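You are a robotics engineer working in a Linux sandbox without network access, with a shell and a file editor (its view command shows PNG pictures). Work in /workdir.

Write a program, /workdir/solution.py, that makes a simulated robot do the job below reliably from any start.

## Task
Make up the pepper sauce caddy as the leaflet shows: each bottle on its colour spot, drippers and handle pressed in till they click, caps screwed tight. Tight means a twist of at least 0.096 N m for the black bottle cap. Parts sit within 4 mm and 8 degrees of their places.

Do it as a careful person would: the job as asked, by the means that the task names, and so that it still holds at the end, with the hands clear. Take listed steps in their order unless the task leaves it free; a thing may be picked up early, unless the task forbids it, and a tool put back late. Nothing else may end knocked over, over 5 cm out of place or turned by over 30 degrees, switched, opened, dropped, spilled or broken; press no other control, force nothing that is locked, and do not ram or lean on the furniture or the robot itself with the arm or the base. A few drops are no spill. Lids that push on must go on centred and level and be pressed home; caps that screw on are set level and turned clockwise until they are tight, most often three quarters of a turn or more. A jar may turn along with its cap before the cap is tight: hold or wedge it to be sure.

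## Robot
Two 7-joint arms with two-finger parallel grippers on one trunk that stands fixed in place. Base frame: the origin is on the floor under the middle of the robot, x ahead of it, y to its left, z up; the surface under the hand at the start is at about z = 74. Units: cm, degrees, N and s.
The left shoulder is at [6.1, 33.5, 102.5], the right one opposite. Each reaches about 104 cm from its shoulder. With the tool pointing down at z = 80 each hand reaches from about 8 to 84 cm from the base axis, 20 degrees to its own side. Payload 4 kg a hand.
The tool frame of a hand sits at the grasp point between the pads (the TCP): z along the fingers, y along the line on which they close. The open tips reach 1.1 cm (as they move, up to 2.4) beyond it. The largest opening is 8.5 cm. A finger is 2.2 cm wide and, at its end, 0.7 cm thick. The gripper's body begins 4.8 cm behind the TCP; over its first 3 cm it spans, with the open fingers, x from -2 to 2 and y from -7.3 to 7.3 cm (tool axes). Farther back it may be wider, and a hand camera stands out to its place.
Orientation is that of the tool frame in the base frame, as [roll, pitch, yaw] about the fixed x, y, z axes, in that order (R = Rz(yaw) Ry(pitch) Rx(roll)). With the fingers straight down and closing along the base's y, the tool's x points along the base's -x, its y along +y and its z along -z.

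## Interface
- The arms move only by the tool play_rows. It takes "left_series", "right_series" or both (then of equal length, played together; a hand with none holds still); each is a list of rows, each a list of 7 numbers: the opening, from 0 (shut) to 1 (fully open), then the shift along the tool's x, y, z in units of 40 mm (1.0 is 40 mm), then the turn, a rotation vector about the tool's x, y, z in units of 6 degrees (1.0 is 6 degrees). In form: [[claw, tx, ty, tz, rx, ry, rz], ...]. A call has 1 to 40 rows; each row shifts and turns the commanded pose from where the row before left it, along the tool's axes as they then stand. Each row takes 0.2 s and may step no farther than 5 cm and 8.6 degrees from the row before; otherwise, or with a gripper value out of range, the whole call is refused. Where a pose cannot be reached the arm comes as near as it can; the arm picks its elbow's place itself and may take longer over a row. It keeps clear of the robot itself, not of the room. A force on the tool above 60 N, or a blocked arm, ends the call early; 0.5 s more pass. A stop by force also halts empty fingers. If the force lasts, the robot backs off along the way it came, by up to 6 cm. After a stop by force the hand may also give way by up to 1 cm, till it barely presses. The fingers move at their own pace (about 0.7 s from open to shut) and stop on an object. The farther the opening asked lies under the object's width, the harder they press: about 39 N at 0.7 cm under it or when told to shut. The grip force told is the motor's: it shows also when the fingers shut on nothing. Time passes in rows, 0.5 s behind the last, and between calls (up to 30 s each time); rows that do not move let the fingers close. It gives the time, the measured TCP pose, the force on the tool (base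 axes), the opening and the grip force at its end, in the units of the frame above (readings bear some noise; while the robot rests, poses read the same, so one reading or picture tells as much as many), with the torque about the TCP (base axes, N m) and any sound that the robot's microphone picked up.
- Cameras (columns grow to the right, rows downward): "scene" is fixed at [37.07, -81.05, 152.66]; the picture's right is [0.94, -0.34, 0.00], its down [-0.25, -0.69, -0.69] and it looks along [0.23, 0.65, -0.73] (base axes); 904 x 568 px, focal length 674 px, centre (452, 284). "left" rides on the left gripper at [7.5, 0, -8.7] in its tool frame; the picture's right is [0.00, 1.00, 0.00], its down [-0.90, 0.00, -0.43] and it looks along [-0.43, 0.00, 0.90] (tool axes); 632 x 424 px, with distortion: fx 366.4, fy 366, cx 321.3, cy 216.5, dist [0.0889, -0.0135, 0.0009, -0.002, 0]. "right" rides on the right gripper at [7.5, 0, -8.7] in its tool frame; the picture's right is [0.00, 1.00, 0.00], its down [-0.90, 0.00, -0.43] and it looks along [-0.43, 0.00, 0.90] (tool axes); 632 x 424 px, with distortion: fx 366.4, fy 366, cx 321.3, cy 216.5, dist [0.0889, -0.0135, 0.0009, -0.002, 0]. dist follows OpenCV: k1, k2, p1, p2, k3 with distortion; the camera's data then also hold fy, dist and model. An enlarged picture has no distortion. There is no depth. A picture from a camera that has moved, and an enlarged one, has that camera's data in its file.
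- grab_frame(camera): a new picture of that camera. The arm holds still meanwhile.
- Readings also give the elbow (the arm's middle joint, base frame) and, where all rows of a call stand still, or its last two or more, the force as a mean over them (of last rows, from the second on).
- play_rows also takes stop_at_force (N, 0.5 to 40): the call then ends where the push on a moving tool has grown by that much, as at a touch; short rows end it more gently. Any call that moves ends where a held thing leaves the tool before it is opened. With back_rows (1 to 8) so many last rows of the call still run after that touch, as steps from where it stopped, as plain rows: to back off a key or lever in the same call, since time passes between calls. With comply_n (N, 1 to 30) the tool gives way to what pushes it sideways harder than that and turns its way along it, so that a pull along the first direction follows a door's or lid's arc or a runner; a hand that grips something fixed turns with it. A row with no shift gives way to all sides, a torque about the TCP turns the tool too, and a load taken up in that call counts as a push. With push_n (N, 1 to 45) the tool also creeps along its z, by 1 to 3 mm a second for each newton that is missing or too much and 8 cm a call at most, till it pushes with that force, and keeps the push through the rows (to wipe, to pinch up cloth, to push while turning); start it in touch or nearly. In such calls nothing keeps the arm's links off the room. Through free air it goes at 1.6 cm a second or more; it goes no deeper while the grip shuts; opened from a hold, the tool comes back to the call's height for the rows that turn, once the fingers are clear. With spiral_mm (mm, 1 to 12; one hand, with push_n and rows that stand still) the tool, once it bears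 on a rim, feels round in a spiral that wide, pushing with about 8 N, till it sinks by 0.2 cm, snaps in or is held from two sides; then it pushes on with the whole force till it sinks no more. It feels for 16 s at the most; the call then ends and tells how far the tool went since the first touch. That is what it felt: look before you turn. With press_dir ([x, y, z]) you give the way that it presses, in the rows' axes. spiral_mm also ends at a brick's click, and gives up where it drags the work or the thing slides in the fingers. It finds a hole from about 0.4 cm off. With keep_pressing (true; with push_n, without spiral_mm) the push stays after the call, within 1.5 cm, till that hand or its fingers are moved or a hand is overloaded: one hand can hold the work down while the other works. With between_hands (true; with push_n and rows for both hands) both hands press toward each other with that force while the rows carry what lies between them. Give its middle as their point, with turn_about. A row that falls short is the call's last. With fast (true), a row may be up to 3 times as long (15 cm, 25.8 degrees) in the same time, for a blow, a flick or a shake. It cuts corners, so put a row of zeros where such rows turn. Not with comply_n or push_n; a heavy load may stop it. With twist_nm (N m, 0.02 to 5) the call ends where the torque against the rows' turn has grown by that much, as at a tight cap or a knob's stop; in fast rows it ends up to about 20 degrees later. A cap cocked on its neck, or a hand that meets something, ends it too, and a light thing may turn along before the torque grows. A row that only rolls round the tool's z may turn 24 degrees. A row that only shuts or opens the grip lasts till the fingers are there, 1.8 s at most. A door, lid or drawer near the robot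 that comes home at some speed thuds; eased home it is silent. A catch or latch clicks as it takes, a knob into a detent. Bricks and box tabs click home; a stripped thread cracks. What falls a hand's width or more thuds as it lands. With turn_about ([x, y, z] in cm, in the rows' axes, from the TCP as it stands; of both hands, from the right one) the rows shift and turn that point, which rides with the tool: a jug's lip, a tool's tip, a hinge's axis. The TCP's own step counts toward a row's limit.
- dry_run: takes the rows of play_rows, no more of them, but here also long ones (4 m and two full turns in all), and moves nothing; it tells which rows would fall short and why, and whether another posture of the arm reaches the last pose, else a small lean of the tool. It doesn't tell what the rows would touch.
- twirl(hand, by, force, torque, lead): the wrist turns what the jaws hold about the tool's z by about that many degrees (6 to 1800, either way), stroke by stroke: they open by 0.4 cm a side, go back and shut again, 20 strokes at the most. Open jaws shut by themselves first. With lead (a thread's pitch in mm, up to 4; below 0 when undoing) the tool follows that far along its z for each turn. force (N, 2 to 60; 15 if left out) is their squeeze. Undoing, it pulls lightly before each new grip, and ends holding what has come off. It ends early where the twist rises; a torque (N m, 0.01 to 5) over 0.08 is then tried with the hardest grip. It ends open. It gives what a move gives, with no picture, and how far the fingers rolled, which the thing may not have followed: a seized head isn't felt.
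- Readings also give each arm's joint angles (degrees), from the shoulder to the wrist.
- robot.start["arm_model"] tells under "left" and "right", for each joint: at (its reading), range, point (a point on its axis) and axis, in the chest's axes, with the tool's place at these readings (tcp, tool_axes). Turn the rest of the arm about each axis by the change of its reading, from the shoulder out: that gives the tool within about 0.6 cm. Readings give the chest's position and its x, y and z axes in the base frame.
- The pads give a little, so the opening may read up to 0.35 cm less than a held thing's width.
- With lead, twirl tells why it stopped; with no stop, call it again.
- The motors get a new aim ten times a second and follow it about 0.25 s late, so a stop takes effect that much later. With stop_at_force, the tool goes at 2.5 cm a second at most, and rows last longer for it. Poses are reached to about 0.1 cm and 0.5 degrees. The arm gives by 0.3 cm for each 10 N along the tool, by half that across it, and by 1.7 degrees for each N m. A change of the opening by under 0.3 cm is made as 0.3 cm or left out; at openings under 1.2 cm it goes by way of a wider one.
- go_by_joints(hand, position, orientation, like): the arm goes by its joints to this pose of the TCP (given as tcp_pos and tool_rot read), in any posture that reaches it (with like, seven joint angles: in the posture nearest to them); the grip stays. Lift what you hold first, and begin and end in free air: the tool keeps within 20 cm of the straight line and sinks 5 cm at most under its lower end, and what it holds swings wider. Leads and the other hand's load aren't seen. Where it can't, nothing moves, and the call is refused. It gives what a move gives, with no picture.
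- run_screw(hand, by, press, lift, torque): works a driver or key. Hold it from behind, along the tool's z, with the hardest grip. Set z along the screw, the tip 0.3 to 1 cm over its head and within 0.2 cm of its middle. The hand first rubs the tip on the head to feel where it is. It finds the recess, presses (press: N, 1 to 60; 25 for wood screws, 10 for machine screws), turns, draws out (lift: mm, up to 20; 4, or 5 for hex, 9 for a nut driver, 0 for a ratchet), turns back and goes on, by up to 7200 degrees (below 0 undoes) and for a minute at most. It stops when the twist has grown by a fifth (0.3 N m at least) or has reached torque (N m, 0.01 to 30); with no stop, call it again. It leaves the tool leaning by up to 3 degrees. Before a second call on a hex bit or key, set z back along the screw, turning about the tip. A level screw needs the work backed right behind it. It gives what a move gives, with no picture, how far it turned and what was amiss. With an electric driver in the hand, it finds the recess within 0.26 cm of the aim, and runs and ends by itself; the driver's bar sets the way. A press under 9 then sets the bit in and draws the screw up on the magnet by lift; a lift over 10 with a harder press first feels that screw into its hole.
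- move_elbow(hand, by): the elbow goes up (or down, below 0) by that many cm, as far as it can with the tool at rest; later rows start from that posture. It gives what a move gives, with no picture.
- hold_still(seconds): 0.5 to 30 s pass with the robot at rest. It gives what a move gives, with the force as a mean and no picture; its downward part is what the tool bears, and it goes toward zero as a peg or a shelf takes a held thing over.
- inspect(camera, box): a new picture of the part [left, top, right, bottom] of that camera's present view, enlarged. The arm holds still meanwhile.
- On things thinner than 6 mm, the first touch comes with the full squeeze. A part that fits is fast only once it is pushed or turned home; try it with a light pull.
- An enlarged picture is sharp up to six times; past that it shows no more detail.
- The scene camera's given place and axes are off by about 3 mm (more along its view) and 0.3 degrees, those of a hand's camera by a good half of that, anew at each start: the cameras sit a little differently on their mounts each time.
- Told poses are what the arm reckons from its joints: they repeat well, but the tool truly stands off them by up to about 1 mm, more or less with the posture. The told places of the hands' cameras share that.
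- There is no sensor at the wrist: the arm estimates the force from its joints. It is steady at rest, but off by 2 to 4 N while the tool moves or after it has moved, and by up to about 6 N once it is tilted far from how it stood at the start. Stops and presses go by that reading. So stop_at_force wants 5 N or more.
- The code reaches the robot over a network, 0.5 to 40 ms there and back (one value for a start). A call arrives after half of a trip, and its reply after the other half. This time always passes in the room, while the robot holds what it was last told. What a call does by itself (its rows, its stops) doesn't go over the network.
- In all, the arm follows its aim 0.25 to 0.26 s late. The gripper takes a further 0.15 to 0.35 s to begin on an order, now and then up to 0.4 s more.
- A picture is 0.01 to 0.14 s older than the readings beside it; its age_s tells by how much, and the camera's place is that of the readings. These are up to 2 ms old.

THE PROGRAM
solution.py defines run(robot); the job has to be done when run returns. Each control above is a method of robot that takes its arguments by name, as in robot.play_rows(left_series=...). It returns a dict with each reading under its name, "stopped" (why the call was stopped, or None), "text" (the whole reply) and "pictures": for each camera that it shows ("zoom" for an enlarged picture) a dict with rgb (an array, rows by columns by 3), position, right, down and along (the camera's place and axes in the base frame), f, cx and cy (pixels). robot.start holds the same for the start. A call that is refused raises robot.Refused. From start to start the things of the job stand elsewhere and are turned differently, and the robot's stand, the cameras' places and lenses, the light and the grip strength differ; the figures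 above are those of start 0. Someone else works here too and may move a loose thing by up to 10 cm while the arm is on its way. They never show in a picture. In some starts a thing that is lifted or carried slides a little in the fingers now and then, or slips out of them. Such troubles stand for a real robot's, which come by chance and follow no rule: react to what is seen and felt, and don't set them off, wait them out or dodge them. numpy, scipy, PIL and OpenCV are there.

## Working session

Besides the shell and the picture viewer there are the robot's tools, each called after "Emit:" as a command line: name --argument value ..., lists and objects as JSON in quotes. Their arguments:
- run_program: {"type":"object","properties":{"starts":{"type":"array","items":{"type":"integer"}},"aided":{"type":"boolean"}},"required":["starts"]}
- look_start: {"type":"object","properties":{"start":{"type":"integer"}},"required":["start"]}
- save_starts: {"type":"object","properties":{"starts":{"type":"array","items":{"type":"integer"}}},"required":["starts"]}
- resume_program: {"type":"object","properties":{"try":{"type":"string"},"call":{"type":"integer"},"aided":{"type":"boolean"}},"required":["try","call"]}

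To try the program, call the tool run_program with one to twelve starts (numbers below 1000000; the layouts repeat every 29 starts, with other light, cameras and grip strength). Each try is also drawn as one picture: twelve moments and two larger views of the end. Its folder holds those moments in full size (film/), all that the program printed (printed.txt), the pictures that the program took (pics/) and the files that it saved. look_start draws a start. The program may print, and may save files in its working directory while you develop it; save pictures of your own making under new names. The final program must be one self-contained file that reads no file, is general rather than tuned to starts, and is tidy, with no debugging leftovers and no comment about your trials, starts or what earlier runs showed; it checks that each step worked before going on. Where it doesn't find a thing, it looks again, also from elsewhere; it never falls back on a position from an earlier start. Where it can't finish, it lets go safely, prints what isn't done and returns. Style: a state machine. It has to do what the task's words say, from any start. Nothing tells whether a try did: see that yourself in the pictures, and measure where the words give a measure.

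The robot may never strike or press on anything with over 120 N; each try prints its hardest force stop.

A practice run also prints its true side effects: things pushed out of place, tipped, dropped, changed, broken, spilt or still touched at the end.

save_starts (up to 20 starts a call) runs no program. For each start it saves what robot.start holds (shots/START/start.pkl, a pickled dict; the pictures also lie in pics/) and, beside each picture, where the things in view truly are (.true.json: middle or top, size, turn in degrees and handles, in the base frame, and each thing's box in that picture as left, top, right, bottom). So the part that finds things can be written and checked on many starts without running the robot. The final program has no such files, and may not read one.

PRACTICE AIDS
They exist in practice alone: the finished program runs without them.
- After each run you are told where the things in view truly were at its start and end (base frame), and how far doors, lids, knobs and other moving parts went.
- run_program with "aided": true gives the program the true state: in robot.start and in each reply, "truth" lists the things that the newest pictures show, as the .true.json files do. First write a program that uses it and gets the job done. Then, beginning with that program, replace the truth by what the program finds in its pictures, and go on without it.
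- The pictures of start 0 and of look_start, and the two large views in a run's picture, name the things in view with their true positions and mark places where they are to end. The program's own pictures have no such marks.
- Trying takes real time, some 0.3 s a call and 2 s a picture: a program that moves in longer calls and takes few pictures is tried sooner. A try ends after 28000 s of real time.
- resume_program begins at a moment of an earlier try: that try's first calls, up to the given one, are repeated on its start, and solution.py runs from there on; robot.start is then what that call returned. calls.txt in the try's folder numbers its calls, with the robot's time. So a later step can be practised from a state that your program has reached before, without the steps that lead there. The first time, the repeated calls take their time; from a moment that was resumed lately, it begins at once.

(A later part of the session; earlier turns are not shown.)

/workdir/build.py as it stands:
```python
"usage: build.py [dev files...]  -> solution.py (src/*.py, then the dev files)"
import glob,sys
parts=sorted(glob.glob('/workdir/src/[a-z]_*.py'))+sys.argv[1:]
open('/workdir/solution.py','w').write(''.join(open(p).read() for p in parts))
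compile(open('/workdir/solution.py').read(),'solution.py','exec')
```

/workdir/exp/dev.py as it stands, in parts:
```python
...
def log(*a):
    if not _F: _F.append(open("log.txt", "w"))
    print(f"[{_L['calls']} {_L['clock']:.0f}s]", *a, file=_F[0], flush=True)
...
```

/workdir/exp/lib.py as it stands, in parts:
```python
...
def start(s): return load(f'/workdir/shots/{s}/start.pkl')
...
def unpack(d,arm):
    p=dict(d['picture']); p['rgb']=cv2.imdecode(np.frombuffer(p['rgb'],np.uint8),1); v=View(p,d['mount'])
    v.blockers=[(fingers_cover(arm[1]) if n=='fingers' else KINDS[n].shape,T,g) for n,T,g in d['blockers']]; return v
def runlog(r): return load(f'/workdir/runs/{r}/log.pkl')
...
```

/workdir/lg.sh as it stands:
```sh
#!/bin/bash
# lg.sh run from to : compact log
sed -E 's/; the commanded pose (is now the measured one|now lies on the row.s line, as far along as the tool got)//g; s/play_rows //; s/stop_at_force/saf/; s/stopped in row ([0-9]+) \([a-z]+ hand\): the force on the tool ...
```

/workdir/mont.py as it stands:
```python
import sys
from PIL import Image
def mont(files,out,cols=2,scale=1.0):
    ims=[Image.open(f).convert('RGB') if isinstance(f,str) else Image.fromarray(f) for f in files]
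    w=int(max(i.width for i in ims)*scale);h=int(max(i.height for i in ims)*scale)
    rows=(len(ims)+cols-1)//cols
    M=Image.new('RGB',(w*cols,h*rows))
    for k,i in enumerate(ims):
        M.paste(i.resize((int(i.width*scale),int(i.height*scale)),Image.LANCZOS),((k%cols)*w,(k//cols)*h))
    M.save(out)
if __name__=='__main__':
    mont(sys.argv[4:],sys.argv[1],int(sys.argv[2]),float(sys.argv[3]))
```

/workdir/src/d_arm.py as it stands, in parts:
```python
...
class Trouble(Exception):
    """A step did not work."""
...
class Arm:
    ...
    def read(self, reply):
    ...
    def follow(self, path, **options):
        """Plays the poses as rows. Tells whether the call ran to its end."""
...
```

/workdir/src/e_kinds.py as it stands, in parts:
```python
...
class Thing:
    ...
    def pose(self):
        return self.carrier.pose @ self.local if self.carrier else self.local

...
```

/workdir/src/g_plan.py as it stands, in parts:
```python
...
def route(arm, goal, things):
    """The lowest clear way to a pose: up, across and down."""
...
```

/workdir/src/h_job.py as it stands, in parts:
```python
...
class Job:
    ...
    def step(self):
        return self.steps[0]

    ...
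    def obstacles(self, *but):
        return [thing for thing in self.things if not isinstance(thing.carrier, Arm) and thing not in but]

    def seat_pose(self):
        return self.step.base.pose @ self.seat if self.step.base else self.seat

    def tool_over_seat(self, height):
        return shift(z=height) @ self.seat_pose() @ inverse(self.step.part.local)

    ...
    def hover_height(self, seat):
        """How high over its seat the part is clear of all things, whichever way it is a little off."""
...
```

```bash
            arm.held = None
        if self.troubles > PATIENCE + 2 or not self.steps and self.things:
            return self.report
        if self.troubles > (PATIENCE if self.things else 3):
            return self.give_up
        if not self.things:
            return self.survey
        part = self.step.part
        if arm.held:
            self.lost = [trouble.thing] if isinstance(trouble, Missing) else []
            return self.lift_clear
        if not has_slipped and not isinstance(trouble, Missing) and self.grasp:
            self.failed_grasps.append(self.grasp)
        self.lost = [thing for thing in self.things if thing.carrier is None and part.rests_on(thing)
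                     and thing is not part] + [part]
        return self.back_off

    def lift_clear(self):
        """Lifts the held part clear; then looks for its lost base, or sets the part down to take it afresh."""
        arm = self.arm
        arm.move(arm.within_reach(shift(z=4.0) @ arm.aim), 1.0)
        if self.lost:
            return self.search
        if self.step.is_detour:
            self.steps.pop(0)
        self.failed_grasps.append(self.grasp)
        if not self.plan_detour(arm.held, [self.grasp], True) and not self.choose([self.grasp], True):
            raise Trouble(f"no place to set the {arm.held.kind.name} down")
        return self.carry

    def back_off(self):
        arm = self.arm
        arm.set_opening(max(arm.width, self.grasp.width + LET_GO) if self.grasp else arm.width)
        if hand_clearance(arm.pose, arm.opening, self.things) < 3:
            arm.move(arm.within_reach(arm.aim @ shift(z=-STANDOFF)), 1.5)
        return self.search

    def search(self):
        """Looks from several sides for things that were moved or have fallen; then over the whole table."""
        arm = self.arm
        others = [thing for thing in self.obstacles() if not any(thing.rests_on(lost) for lost in self.lost)]
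        self.searches += 1
        if self.searches % 3 or arm.held:
            views = []
            point = np.array([*self.lost[-1].middle[:2], TABLE]) + circle(7, 0, 5)[self.searches % 5] * (self.searches > 1)
            for pose in lookouts(arm, point, others, 4):
                self.travel(arm, pose)
                views.append(arm.look())
        else:
            views = self.look_round(VIEW_CHANGES[self.searches // 3 % 3])
        survey = Survey(views)
        for thing in others:
            survey.explain(thing)
        for lost in self.lost:
            self.relocate(lost, survey)
        self.searches = 0
        if arm.held:
            return self.carry
        return self.resume

    def relocate(self, lost, survey):
        pose = survey.find(lost.kind) if lost.kind.marks else None
        if pose is None:
            raise Missing(lost)
        if lost.kind is CADDY:
            pose = pose @ turn(z=180 * round(wrap(heading(lost.pose) - heading(pose)) / 180))
        lost.put(pose, None)

    def resume(self):
        if self.step.is_detour:
            self.steps.pop(0)
        return self.plan

    def give_up(self):
        """Lowers what is held till it touches, lets go, and takes the hand away."""
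        arm = self.arm
        if arm.held:
            drop = apply(arm.held.pose, arm.held.kind.outline)[:, 2].min() - TABLE + 0.5
            arm.follow(line(arm.aim, shift(z=-drop) @ arm.aim, 0.5), stop_at_force=8)
            arm.held.put(arm.held.pose, None)
            arm.held = None
            arm.set_opening(arm.width + LET_GO)
            arm.move(arm.within_reach(arm.aim @ shift(z=-STANDOFF)), 1.5)
        return self.finish


def run(robot):
    Job(robot).run()
EOF
cat > tmp/e.py <<'EOF'
exec(open('exp/ed.py').read())
s=open(DEV).read()
s=s.replace('''lost=None if _L["job"].lost is None else _L["job"].things.index(_L["job"].lost)''','''lost=[_L["job"].things.index(t) for t in _L["job"].lost]''')
s=s.replace('''note = f"found {self.lost.kind.name} at {self.lost.pose[:3, 3]} lean {lean(self.lost.pose):.0f} " + _true_of(self.lost.pose)''','''note = "; ".join(f"found {t.kind.name} at {t.middle} up {t.pose[2, :3]} " + _true_mid(t) for t in self.lost)''')
s=s.replace('''def _six(d)''','''def _true_mid(thing):
    t = min(_L["truth"], key=lambda t: norm(t["centre"] - thing.middle), default=None)
    return "" if t is None else f"true {t['name'][:9]} d{t['centre'] - thing.middle} tilt{t['tilt']}"
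def _six(d)''')
s=s.replace('''or "push_n" in opts:''','''or ("push_n" in opts and _L["state"] != "tighten"):''')
s=s.replace('''    if "truth" in r: _L["truth"] = r["truth"]''','''    if "truth" in r: _L["truth"] = r["truth"]
    if _L["state"] == "tighten": _L.setdefault("tz", []).append(self.twist)''')
s=s.replace('''z {g('cap')['centre'][2]}"''','''z {g('cap')['centre'][2]} tz {_L.pop('tz', [])}"''')
s=s.replace("screw run_down tighten back_off release check finish recover search","screw run_down tighten back_off release check finish recover search lift_clear give_up")
s=s.replace('''lean {lean(self.grasp.grip):.0f} at {self.step.part.pose[:2, 3]}"''','''lean {lean(self.step.part.pose @ self.grasp.grip):.0f} at {self.step.part.pose[:2, 3]}" + ("" if self.step.base else f" -> {self.seat[:3, 3]} up {self.seat[2, :3]} lean {lean(self.seat @ self.grasp.grip):.0f}")''')
open(DEV,'w').write(s)
f='/workdir/exp/fake.py'
sub(f,"a.held.kind.width","a.held_width"); sub(f,"J.step.kind.width","J.grasp.width"); sub(f,"Arm.calibrate=lambda a:None","Arm.calibrate=lambda a:None; Arm.twist=0")
sub(f,'a.clicks+=("push_n" in o);','a.clicks+=("push_n" in o); a.twist+=.1;')
EOF
python3 tmp/e.py; python3 exp/fake.py 0 7 2>&1 | cut -c1-330
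```

```text
0 cad:l0/0.0/0.0->[ 42. -10.] lon:l0/0.6/0.4 sho:l0/0.1/2.2 bro:l12/0.3/0.0 gre:l0/0.0/0.0 yel:l0/0.0/0.0 red:l0/0.0/0.0 dri:r0/0.0/0.6 dri:r0/0.0/0.6 dri:r10/0.2/0.7 dri:r10/0.3/0.7 cap:r0/0.0/0.0 cap:r0/0.2/0.0 cap:r0/0.0/0.0 cap:r0/0.3/0.0 han:l20/1.3/0.0 rows 491s cpu 6
7 lon:l0/0.0/0.4 sho:l20/5.1/3.6 bro:r12/0.3/0.0 gre:r0/0.2/0.0 yel:l12/1.4/0.0 red:l12/0.4/0.0 dri:l0/0.1/0.6 dri:r0/0.0/0.6 dri:r10/0.3/0.7 dri:r10/0.2/0.7 cap:r0/0.0/0.0 cap:r0/0.3/0.0 cap:r0/0.6/0.0 cap:r10/0.8/0.1 han:l20/1.2/0.0 rows 480s cpu 8
```

```bash
cd /workdir && cat > exp/drop.py <<'EOF'

# ---- development only: forced drops
_RNG = None
def DROP(job, step): return None
_carry = Job.carry
def carry(self):
    k = DROP(self, self.step)
    if k is None or getattr(self.step, "dropped", 0) or self.step.is_detour: return _carry(self)
    self.step.dropped = 1; arm = self.arm
    path = route(arm, self.tool_over_seat(self.hover_height(self.seat_pose())), self.obstacles())
    if k: arm.follow(path[:k])
    part = arm.held; arm.opening = arm.width + 0.7; arm.held = None
    arm.follow(path[k:k + 2] if k else [arm.aim] * 2)
    part.put(arm.pose @ part.local, None)
    log("FORCED DROP", k, "at", part.pose[:3, 3])
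    raise Trouble(f"the {part.kind.name} was dropped")
Job.carry = carry
_init = Job.__init__
def _ji(self, robot):
    global _RNG, _SEED
    _SEED = int(robot.start["pictures"]["scene"]["rgb"][::7, ::7].sum() % 9973)
    _RNG = np.random.default_rng(_SEED); _init(self, robot)
Job.__init__ = _ji
EOF
cat > exp/data.py <<'EOF'
ONLY = lambda s: s.kind not in (CADDY, DRIPPER, CAP) or "brown" in s.name
def DROP(job, step):
    if step.kind is LONG and _SEED % 2: return None
    return int(_RNG.choice([0, 0, 1, 2, 3] if step.kind in (LONG, SHORT, HANDLE) else [1, 2, 3, 4]))
def relocate(self, lost, survey): pass
def resume(self):
    self.things.remove(self.step.part); step = self.steps.pop(0); self.troubles = 0
    if step.kind is LONG: self.steps.pop(0)
    return self.plan
Job.relocate, Job.resume = relocate, resume
EOF
python3 build.py exp/dev.py exp/drop.py exp/data.py
```

```text
(no output)
```

Emit:
run_program --starts '[29,30,31,32,33,34,35,36,38,39]' --aided true

```text
start 29: the program ran to its end; ended at 124 s after 53 calls; force stops 0; side effects: none; picture: runs/014_start29/film.png
truly, at the start (base frame, cm): gift caddy middle [51.1, -21.5, 76.6], turned -168.0 degrees; long pale divider middle [73.3, 18.0, 76.6], turned -86.0 degrees; short dark divider middle [77.8, 18.3, 76.6], turned -86.0 degrees; red sauce bottle middle [52.6, 28.5, 79.6], turned -19.0 degrees; yellow sauce bottle middle [60.7, 28.6, 79.6], turned 17.0 degrees; green sauce bottle middle [58.2, 16.8, 79.6], turned -74.0 degrees; brown sauce bottle middle [63.6, -2.3, 79.6], turned 6.0 degrees; white dripper middle [79.2, -44.6, 75.0], turned 40.0 degrees; black bottle cap middle [74.2, -26.8, 75.6], turned 90.0 degrees; white dripper middle [65.8, -20.3,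 75.0], turned -119.0 degrees; black bottle cap middle [58.2, -40.7, 75.6], turned 31.0 degrees; white dripper middle [76.8, -21.2, 75.0], turned -129.0 degrees; black bottle cap middle [58.8, -47.2, 75.6], turned -39.0 degrees; white dripper middle [59.1, -35.4, 75.0], turned -75.0 degrees; black bottle cap middle [71.0, -12.3, 75.6], turned 70.0 degrees; caddy handle middle [82.3, 18.6, 82.3], turned -86.0 degrees
truly, at the end (base frame, cm): gift caddy middle [51.1, -21.5, 76.6], turned -168.0 degrees; long pale divider middle [73.2, 18.0, 76.6], turned -86.0 degrees; short dark divider middle [77.8, 18.3, 76.6], turned -86.0 degrees; red sauce bottle middle [52.6, 28.5, 79.6], turned -19.0 degrees; yellow sauce bottle middle [60.7, 28.6, 79.6], turned 17.0 degrees; green sauce bottle middle [58.2, 16.8, 79.6], turned -74.0 degrees; brown sauce bottle middle [70.7, -7.9, 76.7], turned 51.0 degrees; white dripper middle [79.2, -44.6, 75.0], turned 40.0 degrees; black bottle cap middle [74.2, -26.8, 75.6], turned 90.0 degrees; white dripper middle [65.8, -20.3, 75.0], turned -119.0 degrees; black bottle cap middle [58.2, -40.7, 75.6], turned 31.0 degrees; white dripper middle [76.8, -21.2, 75.0], turned -129.0 degrees; black bottle cap middle [58.8, -47.2, 75.6], turned -39.0 degrees; white dripper middle [59.1, -35.4, 75.0], turned -75.0 degrees; black bottle cap middle [71.3, -13.2, 75.6], turned 68.0 degrees; caddy handle middle [82.3, 18.6, 82.3], turned -86.0 degrees
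Trouble: the long divider was dropped
Trouble: the brown bottle was dropped
return dict(things=[{a: conv(b) for a, b in vars(t).items()} for t in job.things], steps=[{a: conv(b) for a, b in vars(s).items()} for s in job.steps],
                                                                                                  ~~~~^^^
  File "solution.py", line 1890, in <lambda>
    conv = lambda v: ("thing", idx[id(v)]) if isinstance(v, Thing) else ("kind", v.name) if isinstance(v, Kind) else ("arm", v.side) if isinstance(v, Arm) else ("array", v.tolist()) if isinstance(v, np.ndarray) else ("plain", v)
                               ~~~^^^^^^^
KeyError: 140370769423456

start 30: the program ran to its end; ended at 160 s after 74 calls; force stops 0; side effects: none; picture: runs/014_start30/film.png
truly, at the start (base frame, cm): gift caddy middle [53.3, -12.7, 76.6], turned 180.0 degrees; long pale divider middle [63.3, 13.5, 76.6], turned -89.0 degrees; short dark divider middle [67.8, 13.6, 76.6], turned -89.0 degrees; red sauce bottle middle [54.7, 35.0, 79.6], turned -77.0 degrees; yellow sauce bottle middle [80.3, 8.3, 79.6], turned -142.0 degrees; green sauce bottle middle [78.3, 0.8, 79.6], turned -85.0 degrees; brown sauce bottle middle [53.6, 5.6, 79.6], turned -116.0 degrees; white dripper middle [60.2, -52.0, 75.0], turned 72.0 degrees; black bottle cap middle [77.3, -18.3, 75.6], turned 11.0 degrees; white dripper middle [72.2, -17.0, 75.0], turned 42.0 degrees; black bottle cap middle [54.7, -27.3, 75.6], turned 143.0 degrees; white dripper middle [84.7, -42.4, 75.0], turned -61.0 degrees; black bottle cap middle [67.5, -3.0, 75.6], turned 103.0 degrees; white dripper middle [72.0, -51.5, 75.0], turned -124.0 degrees; black bottle cap middle [78.4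, -27.6, 75.6], turned 154.0 degrees; caddy handle middle [72.3, 13.7, 82.3], turned -89.0 degrees
truly, at the end (base frame, cm): gift caddy middle [53.3, -12.8, 76.6], turned 180.0 degrees; long pale divider middle [53.3, -12.8, 77.0], turned 180.0 degrees; short dark divider middle [60.8, 22.1, 75.3], turned -94.0 degrees; red sauce bottle middle [54.7, 35.0, 79.6], turned -77.0 degrees; yellow sauce bottle middle [80.3, 8.3, 79.6], turned -142.0 degrees; green sauce bottle middle [78.3, 0.8, 79.6], turned -85.0 degrees; brown sauce bottle middle [59.3, 11.6, 76.1], turned 8.0 degrees; white dripper middle [60.2, -52.0, 75.0], turned 72.0 degrees; black bottle cap middle [77.3, -18.3, 75.6], turned 11.0 degrees; white dripper middle [72.2, -17.0, 75.0], turned 42.0 degrees; black bottle cap middle [54.7, -27.3, 75.6], turned 143.0 degrees; white dripper middle [84.7, -42.4, 75.0], turned -61.0 degrees; black bottle cap middle [67.5, -3.0, 75.6], turned 103.0 degrees; white dripper middle [72.0, -51.5, 75.0], turned -124.0 degrees; black bottle cap middle [78.4, -27.6, 75.6], turned 154.0 degrees; caddy handle middle [72.6, 13.8, 82.3], turned -89.0 degrees
Trouble: the short divider was dropped
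Trouble: the brown bottle was dropped
return dict(things=[{a: conv(b) for a, b in vars(t).items()} for t in job.things], steps=[{a: conv(b) for a, b in vars(s).items()} for s in job.steps],
                                                                                                  ~~~~^^^
  File "solution.py", line 1890, in <lambda>
    conv = lambda v: ("thing", idx[id(v)]) if isinstance(v, Thing) else ("kind", v.name) if isinstance(v, Kind) else ("arm", v.side) if isinstance(v, Arm) else ("array", v.tolist()) if isinstance(v, np.ndarray) else ("plain", v)
                               ~~~^^^^^^^
KeyError: 140576447589952

start 31: the program ran to its end; ended at 126 s after 53 calls; force stops 0; side effects: none; picture: runs/014_start31/film.png
truly, at the start (base frame, cm): gift caddy middle [64.3, -8.7, 76.6], turned 179.0 degrees; long pale divider middle [63.3, 26.6, 76.6], turned -96.0 degrees; short dark divider middle [67.8, 26.2, 76.6], turned -96.0 degrees; red sauce bottle middle [69.5, 9.0, 79.6], turned -96.0 degrees; yellow sauce bottle middle [44.7, 8.3, 79.6], turned 136.0 degrees; green sauce bottle middle [54.7, 7.7, 79.6], turned 13.0 degrees; brown sauce bottle middle [55.7, 44.5, 79.6], turned -106.0 degrees; white dripper middle [69.9, 2.7, 75.0], turned 97.0 degrees; black bottle cap middle [58.3, -41.5, 75.6], turned -154.0 degrees; white dripper middle [38.4, -39.2, 75.0], turned 157.0 degrees; black bottle cap middle [52.6, 0.9, 75.6], turned -80.0 degrees; white dripper middle [77.0, -44.6, 75.0], turned 66.0 degrees; black bottle cap middle [54.0, -27.9, 75.6], turned -65.0 degrees; white dripper middle [51.9, -18.8, 75.0], turned -136.0 degrees; black bottle cap middle [46.5, -20.6, 75.6], turned 157.0 degrees; caddy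 handle middle [72.3, 25.7, 82.3], turned -96.0 degrees
truly, at the end (base frame, cm): gift caddy middle [64.3, -8.7, 76.6], turned 179.0 degrees; long pale divider middle [60.5, 26.1, 75.3], turned -96.0 degrees; short dark divider middle [67.8, 26.2, 76.6], turned -96.0 degrees; red sauce bottle middle [69.5, 9.0, 79.6], turned -96.0 degrees; yellow sauce bottle middle [44.7, 8.3, 79.6], turned 136.0 degrees; green sauce bottle middle [54.7, 7.7, 79.6], turned 13.0 degrees; brown sauce bottle middle [56.0, 44.8, 79.6], turned -106.0 degrees; white dripper middle [69.9, 2.7, 75.0], turned 97.0 degrees; black bottle cap middle [58.3, -41.5, 75.6], turned -154.0 degrees; white dripper middle [38.4, -39.2, 75.0], turned 157.0 degrees; black bottle cap middle [52.6, 0.9, 75.6], turned -80.0 degrees; white dripper middle [77.0, -44.6, 75.0], turned 66.0 degrees; black bottle cap middle [54.0, -27.9, 75.6], turned -65.0 degrees; white dripper middle [51.9, -18.8, 75.0], turned -136.0 degrees; black bottle cap middle [46.5, -20.6, 75.6], turned 157.0 degrees; caddy handle middle [72.3, 25.7, 82.3], turned -96.0 degrees
Trouble: the long divider was dropped
Trouble: the brown bottle was dropped
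return dict(things=[{a: conv(b) for a, b in vars(t).items()} for t in job.things], steps=[{a: conv(b) for a, b in vars(s).items()} for s in job.steps],
                                                                                                  ~~~~^^^
  File "solution.py", line 1890, in <lambda>
    conv = lambda v: ("thing", idx[id(v)]) if isinstance(v, Thing) else ("kind", v.name) if isinstance(v, Kind) else ("arm", v.side) if isinstance(v, Arm) else ("array", v.tolist()) if isinstance(v, np.ndarray) else ("plain", v)
                               ~~~^^^^^^^
KeyError: 139640228605504

start 32: the program ran to its end; ended at 210 s after 93 calls; force stops 0; side effects: none; picture: runs/014_start32/film.png
truly, at the start (base frame, cm): gift caddy middle [64.2, -2.0, 76.6], turned -115.0 degrees; long pale divider middle [56.7, 20.6, 76.6], turned -57.0 degrees; short dark divider middle [60.5, 23.0, 76.6], turned -57.0 degrees; red sauce bottle middle [39.9, 5.1, 79.6], turned 14.0 degrees; yellow sauce bottle middle [59.4, 44.5, 79.6], turned 40.0 degrees; green sauce bottle middle [52.2, -17.6, 79.6], turned 74.0 degrees; brown sauce bottle middle [31.2, 26.4, 79.6], turned -105.0 degrees; white dripper middle [59.9, -18.6, 75.0], turned 122.0 degrees; black bottle cap middle [46.2, -43.1, 75.6], turned 126.0 degrees; white dripper middle [51.5, -8.4, 75.0], turned -159.0 degrees; black bottle cap middle [72.2, -25.3, 75.6], turned -165.0 degrees; white dripper middle [73.5, -37.5, 75.0], turned 4.0 degrees; black bottle cap middle [74.3, -32.7, 75.6], turned -177.0 degrees; white dripper middle [74.6, -43.2, 75.0], turned -6.0 degrees; black bottle cap middle [58.5, -50.7, 75.6], turned 93.0 degrees; caddy handle middle [64.2, 25.5, 82.3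], turned -57.0 degrees
truly, at the end (base frame, cm): gift caddy middle [64.2, -2.0, 76.6], turned -115.0 degrees; long pale divider middle [64.3, -2.1, 77.0], turned -115.0 degrees; short dark divider middle [60.3, 23.4, 76.6], turned -57.0 degrees; red sauce bottle middle [39.9, 5.1, 79.6], turned 14.0 degrees; yellow sauce bottle middle [59.4, 44.5, 79.6], turned 40.0 degrees; green sauce bottle middle [52.2, -17.6, 79.6], turned 74.0 degrees; brown sauce bottle middle [31.2, 26.4, 79.6], turned -105.0 degrees; white dripper middle [59.9, -18.6, 75.0], turned 122.0 degrees; black bottle cap middle [46.2, -43.1, 75.6], turned 126.0 degrees; white dripper middle [51.5, -8.4, 75.0], turned -159.0 degrees; black bottle cap middle [72.2, -25.3, 75.6], turned -165.0 degrees; white dripper middle [73.5, -37.5, 75.0], turned 4.0 degrees; black bottle cap middle [74.3, -32.7, 75.6], turned -177.0 degrees; white dripper middle [74.6, -43.2, 75.0], turned -6.0 degrees; black bottle cap middle [58.5, -50.7, 75.6], turned 93.0 degrees; caddy handle middle [64.3, 25.5, 82.3], turned -57.0 degrees
Trouble: the short divider was dropped
Trouble: the brown bottle is not where it was
Trouble: the right arm fell short by 17.3 cm and 120 degrees
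Trouble: the right arm fell short by 5.8 cm and 180 degrees
Trouble: the right arm fell short by 63.1 cm and 15 degrees
Trouble: the right arm fell short by 10.3 cm and 60 degrees
Trouble: the right arm fell short by 2.4 cm and 2 degrees
return dict(things=[{a: conv(b) for a, b in vars(t).items()} for t in job.things], steps=[{a: conv(b) for a, b in vars(s).items()} for s in job.steps],
                                                                                                  ~~~~^^^
  File "solution.py", line 1890, in <lambda>
    conv = lambda v: ("thing", idx[id(v)]) if isinstance(v, Thing) else ("kind", v.name) if isinstance(v, Kind) else ("arm", v.side) if isinstance(v, Arm) else ("array", v.tolist()) if isinstance(v, np.ndarray) else ("plain", v)
                               ~~~^^^^^^^
KeyError: 140018517110336

start 33: the program ran to its end; ended at 120 s after 52 calls; force stops 0; side effects: none; picture: runs/014_start33/film.png
truly, at the start (base frame, cm): gift caddy middle [53.1, 1.9, 76.6], turned -87.0 degrees; long pale divider middle [73.1, 31.4, 76.6], turned -104.0 degrees; short dark divider middle [77.5, 30.3, 76.6], turned -104.0 degrees; red sauce bottle middle [72.9, 15.2, 79.6], turned 12.0 degrees; yellow sauce bottle middle [46.7, 43.5, 79.6], turned 72.0 degrees; green sauce bottle middle [42.6, 23.8, 79.6], turned 12.0 degrees; brown sauce bottle middle [47.8, 32.1, 79.6], turned -72.0 degrees; white dripper middle [70.2, -3.4, 75.0], turned 0.0 degrees; black bottle cap middle [44.2, -11.3, 75.6], turned -117.0 degrees; white dripper middle [73.7, 7.0, 75.0], turned 119.0 degrees; black bottle cap middle [54.2, -11.5, 75.6], turned -21.0 degrees; white dripper middle [59.2, -11.6, 75.0], turned 27.0 degrees;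 black bottle cap middle [62.9, 6.2, 75.6], turned -107.0 degrees; white dripper middle [75.8, -3.4, 75.0], turned 121.0 degrees; black bottle cap middle [55.8, -33.5, 75.6], turned 36.0 degrees; caddy handle middle [81.8, 29.2, 82.3], turned -104.0 degrees
truly, at the end (base frame, cm): gift caddy middle [53.1, 1.9, 76.6], turned -87.0 degrees; long pale divider middle [73.0, 31.5, 76.6], turned -104.0 degrees; short dark divider middle [77.4, 30.3, 76.6], turned -104.0 degrees; red sauce bottle middle [72.9, 15.2, 79.6], turned 12.0 degrees; yellow sauce bottle middle [46.7, 43.5, 79.6], turned 72.0 degrees; green sauce bottle middle [42.6, 23.8, 79.6], turned 12.0 degrees; brown sauce bottle middle [57.0, 34.2, 76.1], turned -81.0 degrees; white dripper middle [70.2, -3.4, 75.0], turned 0.0 degrees; black bottle cap middle [44.2, -11.3, 75.6], turned -117.0 degrees; white dripper middle [73.7, 7.0, 75.0], turned 119.0 degrees; black bottle cap middle [54.2, -11.5, 75.6], turned -21.0 degrees; white dripper middle [59.2, -11.6, 75.0], turned 27.0 degrees; black bottle cap middle [62.9, 6.2, 75.6], turned -107.0 degrees; white dripper middle [75.8, -3.4, 75.0], turned 121.0 degrees; black bottle cap middle [55.8, -33.5, 75.6], turned 36.0 degrees; caddy handle middle [81.8, 29.2, 82.3], turned -104.0 degrees
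Trouble: the long divider was dropped
Trouble: the brown bottle was dropped
return dict(things=[{a: conv(b) for a, b in vars(t).items()} for t in job.things], steps=[{a: conv(b) for a, b in vars(s).items()} for s in job.steps],
                                                                                                  ~~~~^^^
  File "solution.py", line 1890, in <lambda>
    conv = lambda v: ("thing", idx[id(v)]) if isinstance(v, Thing) else ("kind", v.name) if isinstance(v, Kind) else ("arm", v.side) if isinstance(v, Arm) else ("array", v.tolist()) if isinstance(v, np.ndarray) else ("plain", v)
                               ~~~^^^^^^^
KeyError: 140062391594560

start 34: the program ran to its end; ended at 129 s after 52 calls; force stops 0; side effects: none; picture: runs/014_start34/film.png
truly, at the start (base frame, cm): gift caddy middle [73.4, -7.3, 76.6], turned -178.0 degrees; long pale divider middle [74.9, 23.2, 76.6], turned -78.0 degrees; short dark divider middle [79.3, 24.1, 76.6], turned -78.0 degrees; red sauce bottle middle [66.7, 8.4, 79.6], turned -124.0 degrees; yellow sauce bottle middle [60.5, 25.6, 79.6], turned -34.0 degrees; green sauce bottle middle [60.3, -1.5, 79.6], turned 13.0 degrees; brown sauce bottle middle [50.0, 6.2, 79.6], turned 170.0 degrees; white dripper middle [53.7, -5.7, 75.0], turned 89.0 degrees; black bottle cap middle [55.9, -26.8, 75.6], turned 10.0 degrees; white dripper middle [63.9, -18.4, 75.0], turned -59.0 degrees; black bottle cap middle [44.5, -38.6, 75.6], turned 124.0 degrees; white dripper middle [50.6, -35.4, 75.0], turned 14.0 degrees; black bottle cap middle [69.0, -18.1, 75.6], turned 138.0 degrees; white dripper middle [75.1, -31.3, 75.0], turned 58.0 degrees; black bottle cap middle [78.1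, -45.0, 75.6], turned -32.0 degrees; caddy handle middle [83.7, 25.0, 82.3], turned -78.0 degrees
truly, at the end (base frame, cm): gift caddy middle [73.4, -7.3, 76.6], turned -178.0 degrees; long pale divider middle [73.1, 23.1, 75.5], turned -78.0 degrees; short dark divider middle [79.5, 24.1, 76.6], turned -78.0 degrees; red sauce bottle middle [66.7, 8.4, 79.6], turned -124.0 degrees; yellow sauce bottle middle [60.5, 25.6, 79.6], turned -34.0 degrees; green sauce bottle middle [60.3, -1.5, 79.6], turned 13.0 degrees; brown sauce bottle middle [50.1, 6.4, 79.6], turned 172.0 degrees; white dripper middle [53.7, -5.7, 75.0], turned 89.0 degrees; black bottle cap middle [55.9, -26.8, 75.6], turned 10.0 degrees; white dripper middle [63.9, -18.4, 75.0], turned -59.0 degrees; black bottle cap middle [44.5, -38.6, 75.6], turned 124.0 degrees; white dripper middle [50.6, -35.4, 75.0], turned 14.0 degrees; black bottle cap middle [69.0, -18.1, 75.6], turned 138.0 degrees; white dripper middle [75.1, -31.3, 75.0], turned 58.0 degrees; black bottle cap middle [78.1, -45.0, 75.6], turned -32.0 degrees; caddy handle middle [83.9, 25.1, 82.3], turned -78.0 degrees
Trouble: the long divider was dropped
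Trouble: the brown bottle slipped out of the fingers
return dict(things=[{a: conv(b) for a, b in vars(t).items()} for t in job.things], steps=[{a: conv(b) for a, b in vars(s).items()} for s in job.steps],
                                                                                                  ~~~~^^^
  File "solution.py", line 1890, in <lambda>
    conv = lambda v: ("thing", idx[id(v)]) if isinstance(v, Thing) else ("kind", v.name) if isinstance(v, Kind) else ("arm", v.side) if isinstance(v, Arm) else ("array", v.tolist()) if isinstance(v, np.ndarray) else ("plain", v)
                               ~~~^^^^^^^
KeyError: 140494346202688

start 35: the program ran to its end; ended at 118 s after 52 calls; force stops 0; side effects: none; picture: runs/014_start35/film.png
truly, at the start (base frame, cm): gift caddy middle [52.5, -10.8, 76.6], turned -177.0 degrees; long pale divider middle [64.5, 27.6, 76.6], turned -118.0 degrees; short dark divider middle [68.4, 25.5, 76.6], turned -118.0 degrees; red sauce bottle middle [50.4, 17.6, 79.6], turned 7.0 degrees; yellow sauce bottle middle [65.4, 3.2, 79.6], turned -70.0 degrees; green sauce bottle middle [87.1, 16.9, 79.6], turned -128.0 degrees; brown sauce bottle middle [51.7, 25.1, 79.6], turned 102.0 degrees; white dripper middle [76.7, -9.9, 75.0], turned 86.0 degrees; black bottle cap middle [56.6, -37.7, 75.6], turned 14.0 degrees; white dripper middle [59.1, -20.5, 75.0], turned 21.0 degrees; black bottle cap middle [60.0, -45.5, 75.6], turned -100.0 degrees; white dripper middle [74.3, -4.8, 75.0], turned 91.0 degrees; black bottle cap middle [66.1, -9.4, 75.6], turned -92.0 degrees; white dripper middle [56.2, -31.2, 75.0], turned -71.0 degrees; black bottle cap middle [43.3, -42.9, 75.6], turned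 -43.0 degrees; caddy handle middle [72.4, 23.4, 82.3], turned -118.0 degrees
truly, at the end (base frame, cm): gift caddy middle [52.5, -10.8, 76.6], turned -177.0 degrees; long pale divider middle [64.4, 27.7, 76.6], turned -118.0 degrees; short dark divider middle [68.4, 25.5, 76.6], turned -118.0 degrees; red sauce bottle middle [50.4, 17.6, 79.6], turned 7.0 degrees; yellow sauce bottle middle [65.4, 3.2, 79.6], turned -70.0 degrees; green sauce bottle middle [87.1, 16.9, 79.6], turned -128.0 degrees; brown sauce bottle middle [56.7, 32.6, 76.7], turned 146.0 degrees; white dripper middle [76.7, -9.9, 75.0], turned 86.0 degrees; black bottle cap middle [56.6, -37.7, 75.6], turned 14.0 degrees; white dripper middle [59.1, -20.5, 75.0], turned 21.0 degrees; black bottle cap middle [60.0, -45.5, 75.6], turned -100.0 degrees; white dripper middle [74.3, -4.8, 75.0], turned 91.0 degrees; black bottle cap middle [66.1, -9.4, 75.6], turned -92.0 degrees; white dripper middle [56.2, -31.2, 75.0], turned -71.0 degrees; black bottle cap middle [43.3, -42.9, 75.6], turned -43.0 degrees; caddy handle middle [72.4, 23.4, 82.3], turned -118.0 degrees
Trouble: the long divider was dropped
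Trouble: the brown bottle was dropped
return dict(things=[{a: conv(b) for a, b in vars(t).items()} for t in job.things], steps=[{a: conv(b) for a, b in vars(s).items()} for s in job.steps],
                                                                                                  ~~~~^^^
  File "solution.py", line 1890, in <lambda>
    conv = lambda v: ("thing", idx[id(v)]) if isinstance(v, Thing) else ("kind", v.name) if isinstance(v, Kind) else ("arm", v.side) if isinstance(v, Arm) else ("array", v.tolist()) if isinstance(v, np.ndarray) else ("plain", v)
                               ~~~^^^^^^^
KeyError: 139889739394624

start 36: the program ran to its end; ended at 131 s after 55 calls; force stops 0; side effects: none; picture: runs/014_start36/film.png
truly, at the start (base frame, cm): gift caddy middle [48.1, 5.1, 76.6], turned -55.0 degrees; long pale divider middle [53.9, 29.6, 76.6], turned -99.0 degrees; short dark divider middle [58.3, 28.9, 76.6], turned -99.0 degrees; red sauce bottle middle [76.4, 11.2, 79.6], turned -98.0 degrees; yellow sauce bottle middle [81.3, 23.3, 79.6], turned 150.0 degrees; green sauce bottle middle [43.3, 21.4, 79.6], turned 6.0 degrees; brown sauce bottle middle [69.5, -8.5, 79.6], turned -72.0 degrees; white dripper middle [39.4, -33.5, 75.0], turned -119.0 degrees; black bottle cap middle [41.8, -9.7, 75.6], turned -105.0 degrees; white dripper middle [67.5, -23.9, 75.0], turned -117.0 degrees; black bottle cap middle [73.0, -15.8, 75.6], turned 79.0 degrees; white dripper middle [38.1, -26.4, 75.0], turned -46.0 degrees; black bottle cap middle [62.5, 0.6, 75.6], turned 27.0 degrees; white dripper middle [44.1, -37.5, 75.0], turned 167.0 degrees; black bottle cap middle [70.4, -1.8, 75.6], turned -161.0 degrees;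 caddy handle middle [62.8, 28.3, 82.3], turned -99.0 degrees
truly, at the end (base frame, cm): gift caddy middle [48.1, 5.1, 76.6], turned -55.0 degrees; long pale divider middle [52.0, 30.0, 75.5], turned -99.0 degrees; short dark divider middle [58.3, 28.9, 76.6], turned -99.0 degrees; red sauce bottle middle [76.4, 11.2, 79.6], turned -98.0 degrees; yellow sauce bottle middle [81.3, 23.3, 79.6], turned 150.0 degrees; green sauce bottle middle [43.3, 21.4, 79.6], turned 6.0 degrees; brown sauce bottle middle [64.5, -4.6, 79.6], turned -65.0 degrees; white dripper middle [39.4, -33.5, 75.0], turned -119.0 degrees; black bottle cap middle [41.8, -9.7, 75.6], turned -105.0 degrees; white dripper middle [67.5, -23.9, 75.0], turned -117.0 degrees; black bottle cap middle [73.0, -15.8, 75.6], turned 79.0 degrees; white dripper middle [38.1, -26.4, 75.0], turned -46.0 degrees; black bottle cap middle [62.5, 0.6, 75.6], turned 27.0 degrees; white dripper middle [44.1, -37.5, 75.0], turned 167.0 degrees; black bottle cap middle [70.4, -1.8, 75.6], turned -161.0 degrees; caddy handle middle [62.8, 28.3, 82.3], turned -99.0 degrees
Trouble: the long divider was dropped
Trouble: the brown bottle was dropped
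return dict(things=[{a: conv(b) for a, b in vars(t).items()} for t in job.things], steps=[{a: conv(b) for a, b in vars(s).items()} for s in job.steps],
                                                                                                  ~~~~^^^
  File "solution.py", line 1890, in <lambda>
    conv = lambda v: ("thing", idx[id(v)]) if isinstance(v, Thing) else ("kind", v.name) if isinstance(v, Kind) else ("arm", v.side) if isinstance(v, Arm) else ("array", v.tolist()) if isinstance(v, np.ndarray) else ("plain", v)
                               ~~~^^^^^^^
KeyError: 140368416403008

start 38: the program ran to its end; ended at 127 s after 53 calls; force stops 0; side effects: none; picture: runs/014_start38/film.png
truly, at the start (base frame, cm): gift caddy middle [46.1, 17.2, 76.6], turned 79.0 degrees; long pale divider middle [63.3, 12.0, 76.6], turned -53.0 degrees; short dark divider middle [66.9, 14.8, 76.6], turned -53.0 degrees; red sauce bottle middle [55.4, 31.0, 79.6], turned 159.0 degrees; yellow sauce bottle middle [82.9, 20.4, 79.6], turned -153.0 degrees; green sauce bottle middle [83.6, 3.6, 79.6], turned -72.0 degrees; brown sauce bottle middle [44.9, 44.2, 79.6], turned 101.0 degrees; white dripper middle [76.0, -8.5, 75.0], turned -74.0 degrees; black bottle cap middle [73.1, -14.9, 75.6], turned -92.0 degrees; white dripper middle [68.4, -3.7, 75.0], turned -45.0 degrees; black bottle cap middle [79.8, -16.3, 75.6], turned 99.0 degrees; white dripper middle [75.6, -29.6, 75.0], turned 33.0 degrees; black bottle cap middle [57.9, -38.8, 75.6], turned 4.0 degrees; white dripper middle [70.1, -42.2, 75.0], turned 163.0 degrees; black bottle cap middle [56.5, -8.9, 75.6], turned 35.0 degrees; caddy handle middle [70.4, 17.5, 82.3], turned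 -53.0 degrees
truly, at the end (base frame, cm): gift caddy middle [46.1, 17.2, 76.6], turned 79.0 degrees; long pale divider middle [63.3, 12.0, 76.6], turned -53.0 degrees; short dark divider middle [66.9, 14.8, 76.6], turned -53.0 degrees; red sauce bottle middle [55.4, 31.0, 79.6], turned 159.0 degrees; yellow sauce bottle middle [82.9, 20.4, 79.6], turned -153.0 degrees; green sauce bottle middle [83.6, 3.6, 79.6], turned -72.0 degrees; brown sauce bottle middle [42.5, 50.2, 76.1], turned -27.0 degrees; white dripper middle [76.0, -8.5, 75.0], turned -74.0 degrees; black bottle cap middle [73.1, -14.9, 75.6], turned -92.0 degrees; white dripper middle [68.4, -3.7, 75.0], turned -45.0 degrees; black bottle cap middle [79.8, -16.3, 75.6], turned 99.0 degrees; white dripper middle [75.6, -29.6, 75.0], turned 33.0 degrees; black bottle cap middle [57.9, -38.8, 75.6], turned 4.0 degrees; white dripper middle [70.1, -42.2, 75.0], turned 163.0 degrees; black bottle cap middle [56.5, -8.9, 75.6], turned 35.0 degrees; caddy handle middle [70.4, 17.5, 82.3], turned -53.0 degrees
Trouble: the long divider was dropped
Trouble: the brown bottle was dropped
return dict(things=[{a: conv(b) for a, b in vars(t).items()} for t in job.things], steps=[{a: conv(b) for a, b in vars(s).items()} for s in job.steps],
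                                                                                                  ~~~~^^^
  File "solution.py", line 1890, in <lambda>
    conv = lambda v: ("thing", idx[id(v)]) if isinstance(v, Thing) else ("kind", v.name) if isinstance(v, Kind) else ("arm", v.side) if isinstance(v, Arm) else ("array", v.tolist()) if isinstance(v, np.ndarray) else ("plain", v)
                               ~~~^^^^^^^
KeyError: 140393399774784

start 39: the program ran to its end; ended at 162 s after 85 calls; force stops 0; side effects: none; picture: runs/014_start39/film.png
truly, at the start (base frame, cm): gift caddy middle [44.9, 9.4, 76.6], turned -57.0 degrees; long pale divider middle [73.8, 21.2, 76.6], turned -92.0 degrees; short dark divider middle [78.3, 21.0, 76.6], turned -92.0 degrees; red sauce bottle middle [75.9, 36.4, 79.6], turned 165.0 degrees; yellow sauce bottle middle [53.1, 44.0, 79.6], turned 138.0 degrees; green sauce bottle middle [38.9, 41.4, 79.6], turned -163.0 degrees; brown sauce bottle middle [61.2, 29.8, 79.6], turned -1.0 degrees; white dripper middle [51.8, -28.7, 75.0], turned -180.0 degrees; black bottle cap middle [51.4, -20.4, 75.6], turned 37.0 degrees; white dripper middle [72.1, -26.9, 75.0], turned -2.0 degrees; black bottle cap middle [46.0, -6.9, 75.6], turned -77.0 degrees; white dripper middle [67.3, 13.9, 75.0], turned 137.0 degrees; black bottle cap middle [41.2, -13.0, 75.6], turned 64.0 degrees; white dripper middle [59.1, -3.8, 75.0], turned -120.0 degrees; black bottle cap middle [69.9, -19.4, 75.6], turned 79.0 degrees; caddy handle middle [82.8, 20.9, 82.3], turned -92.0 degrees
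truly, at the end (base frame, cm): gift caddy middle [44.9, 9.4, 76.6], turned -57.0 degrees; long pale divider middle [45.0, 9.3, 77.0], turned 122.0 degrees; short dark divider middle [82.3, 22.1, 76.8], turned -131.0 degrees; red sauce bottle middle [75.9, 36.4, 79.6], turned 165.0 degrees; yellow sauce bottle middle [53.1, 44.0, 79.6], turned 138.0 degrees; green sauce bottle middle [38.9, 41.4, 79.6], turned -163.0 degrees; brown sauce bottle middle [61.2, 30.0, 79.6], turned 0.0 degrees; white dripper middle [51.8, -28.7, 75.0], turned -180.0 degrees; black bottle cap middle [51.4, -20.4, 75.6], turned 37.0 degrees; white dripper middle [72.1, -26.9, 75.0], turned -2.0 degrees; black bottle cap middle [46.0, -6.9, 75.6], turned -77.0 degrees; white dripper middle [67.3, 13.9, 75.0], turned 137.0 degrees; black bottle cap middle [41.2, -13.0, 75.6], turned 64.0 degrees; white dripper middle [59.1, -3.8, 75.0], turned -120.0 degrees; black bottle cap middle [69.9, -19.4, 75.6], turned 79.0 degrees; caddy handle middle [82.9, 20.9, 82.3], turned -92.0 degrees
Trouble: the short divider was dropped
Trouble: the brown bottle was dropped
return dict(things=[{a: conv(b) for a, b in vars(t).items()} for t in job.things], steps=[{a: conv(b) for a, b in vars(s).items()} for s in job.steps],
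                                                                                                  ~~~~^^^
  File "solution.py", line 1890, in <lambda>
    conv = lambda v: ("thing", idx[id(v)]) if isinstance(v, Thing) else ("kind", v.name) if isinstance(v, Kind) else ("arm", v.side) if isinstance(v, Arm) else ("array", v.tolist()) if isinstance(v, np.ndarray) else ("plain", v)
                               ~~~^^^^^^^
KeyError: 139710296583744
```

```bash
cd /workdir && ./lg.sh 014_start32 14 40 230 | grep -v "^ \|Trace\|^Key"; cat > tmp/v.py <<'EOF'
exec(open('/workdir/exp/lib.py').read())
ims=[]
for r,i in [(30,1),(31,1),(34,1),(36,1),(39,1),(32,1),(29,2),(35,2),(38,2)]:
    S=runlog(f'014_start{r}')['surveys'][i]; v=unpack(*S['views'][0]); im=v.rgb.astype(np.uint8)[60:330,130:500]; ims.append(im)
mont(ims,'tmp/a.png',3,1)
EOF
python3 tmp/v.py
```

```text
[42 91s] FORCED DROP 0 at [60.79 22.97 78.46]
[42 91s] TROUBLE the short divider was dropped
[52 112s] search found short divider at [60.1 22.51 80.49] up [0 0.38 0.93] true short dar d[0.2 0.89 -3.89] tilt0
[52 112s] plan == brown bottle: right lean 0 at [31.19 26.28]
[55 128s] #6 see brown bottle sup 0.40 [0.05 0.12 0 0 0 5.83] true brown sau d[0.08 0.01 0 ] yaw14 tilt0
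[55 128s] TROUBLE the brown bottle is not where it was
[61 139s] {} off [-13.78 9.89 -3.25] F [0.5 -1.4 1.3] T [0.21 0.14 0.04] w 4.24 right hand out of reach, approached as far as the arm can: row 2 (row 2: the arm would meet the other arm; short by 3.2 cm and 0.0 degrees)
[61 139s] TROUBLE the right arm fell short by 17.3 cm and 120 degrees
[63 141s] {} off [2.56 -4.19 3.12] F [1.8 -1.7 2.2] T [0.17 0.29 0.03] w 4.24 right hand out of reach, approached as far as the arm can: row 3 (row 3: the arm would meet the other arm; short by 0.2 cm and 7.0 degrees)
[63 141s] TROUBLE the right arm fell short by 5.8 cm and 180 degrees
[65 142s] {} off [-15.23 60.62 -8.68] F [1.8 -1.6 2.2] T [0.17 0.3 0.04] w 4.24 right hand out of reach, approached as far as the arm can: row 1 (row 1: the arm would meet the other arm; short by 2.9 cm and 0.0 degrees)
[65 142s] TROUBLE the right arm fell short by 63.1 cm and 15 degrees
[71 157s] {} off [4.54 9.14 -1.33] F [1.3 -0.7 0.3] T [0.09 0.22 0.11] w 4.24 right hand out of reach, approached as far as the arm can: row 2 (row 2: the arm would meet the other arm; short by 1.4 cm and 0.0 degrees)
[71 157s] TROUBLE the right arm fell short by 10.3 cm and 60 degrees
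[73 164s] {} off [-0.11 0.02 2.37] F [1.6 -0.4 1.3] T [-0.04 0.44 0 ] w 4.24 right hand out of reach, approached as far as the arm can: row 24 (row 24: the arm would meet the other arm; short by 2.4 cm and 0.0 degrees)
[74 165s] {} off [-0.12 0.02 2.36] F [1.6 -0.4 1.4] T [-0.02 0.44 0.01] w 4.24 right hand out of reach, approached as far as the arm can: row 1 (row 1: the arm would meet the other arm; short by 0.8 cm and 1.0 degrees)
[75 166s] {} off [-0.12 0.02 2.36] F [1.6 -0.4 1.3] T [-0.03 0.41 -0.01] w 4.24 right hand out of reach, approached as far as the arm can: row 1 (row 1: the arm would meet the other arm; short by 0.8 cm and 1.0 degrees)
[75 166s] TROUBLE the right arm fell short by 2.4 cm and 2 degrees
[93 210s] search found brown bottle at [31.19 26.28 79.6 ] up [0. 0 1.] true brown sau d[0.01 0.12 0 ] tilt0
```

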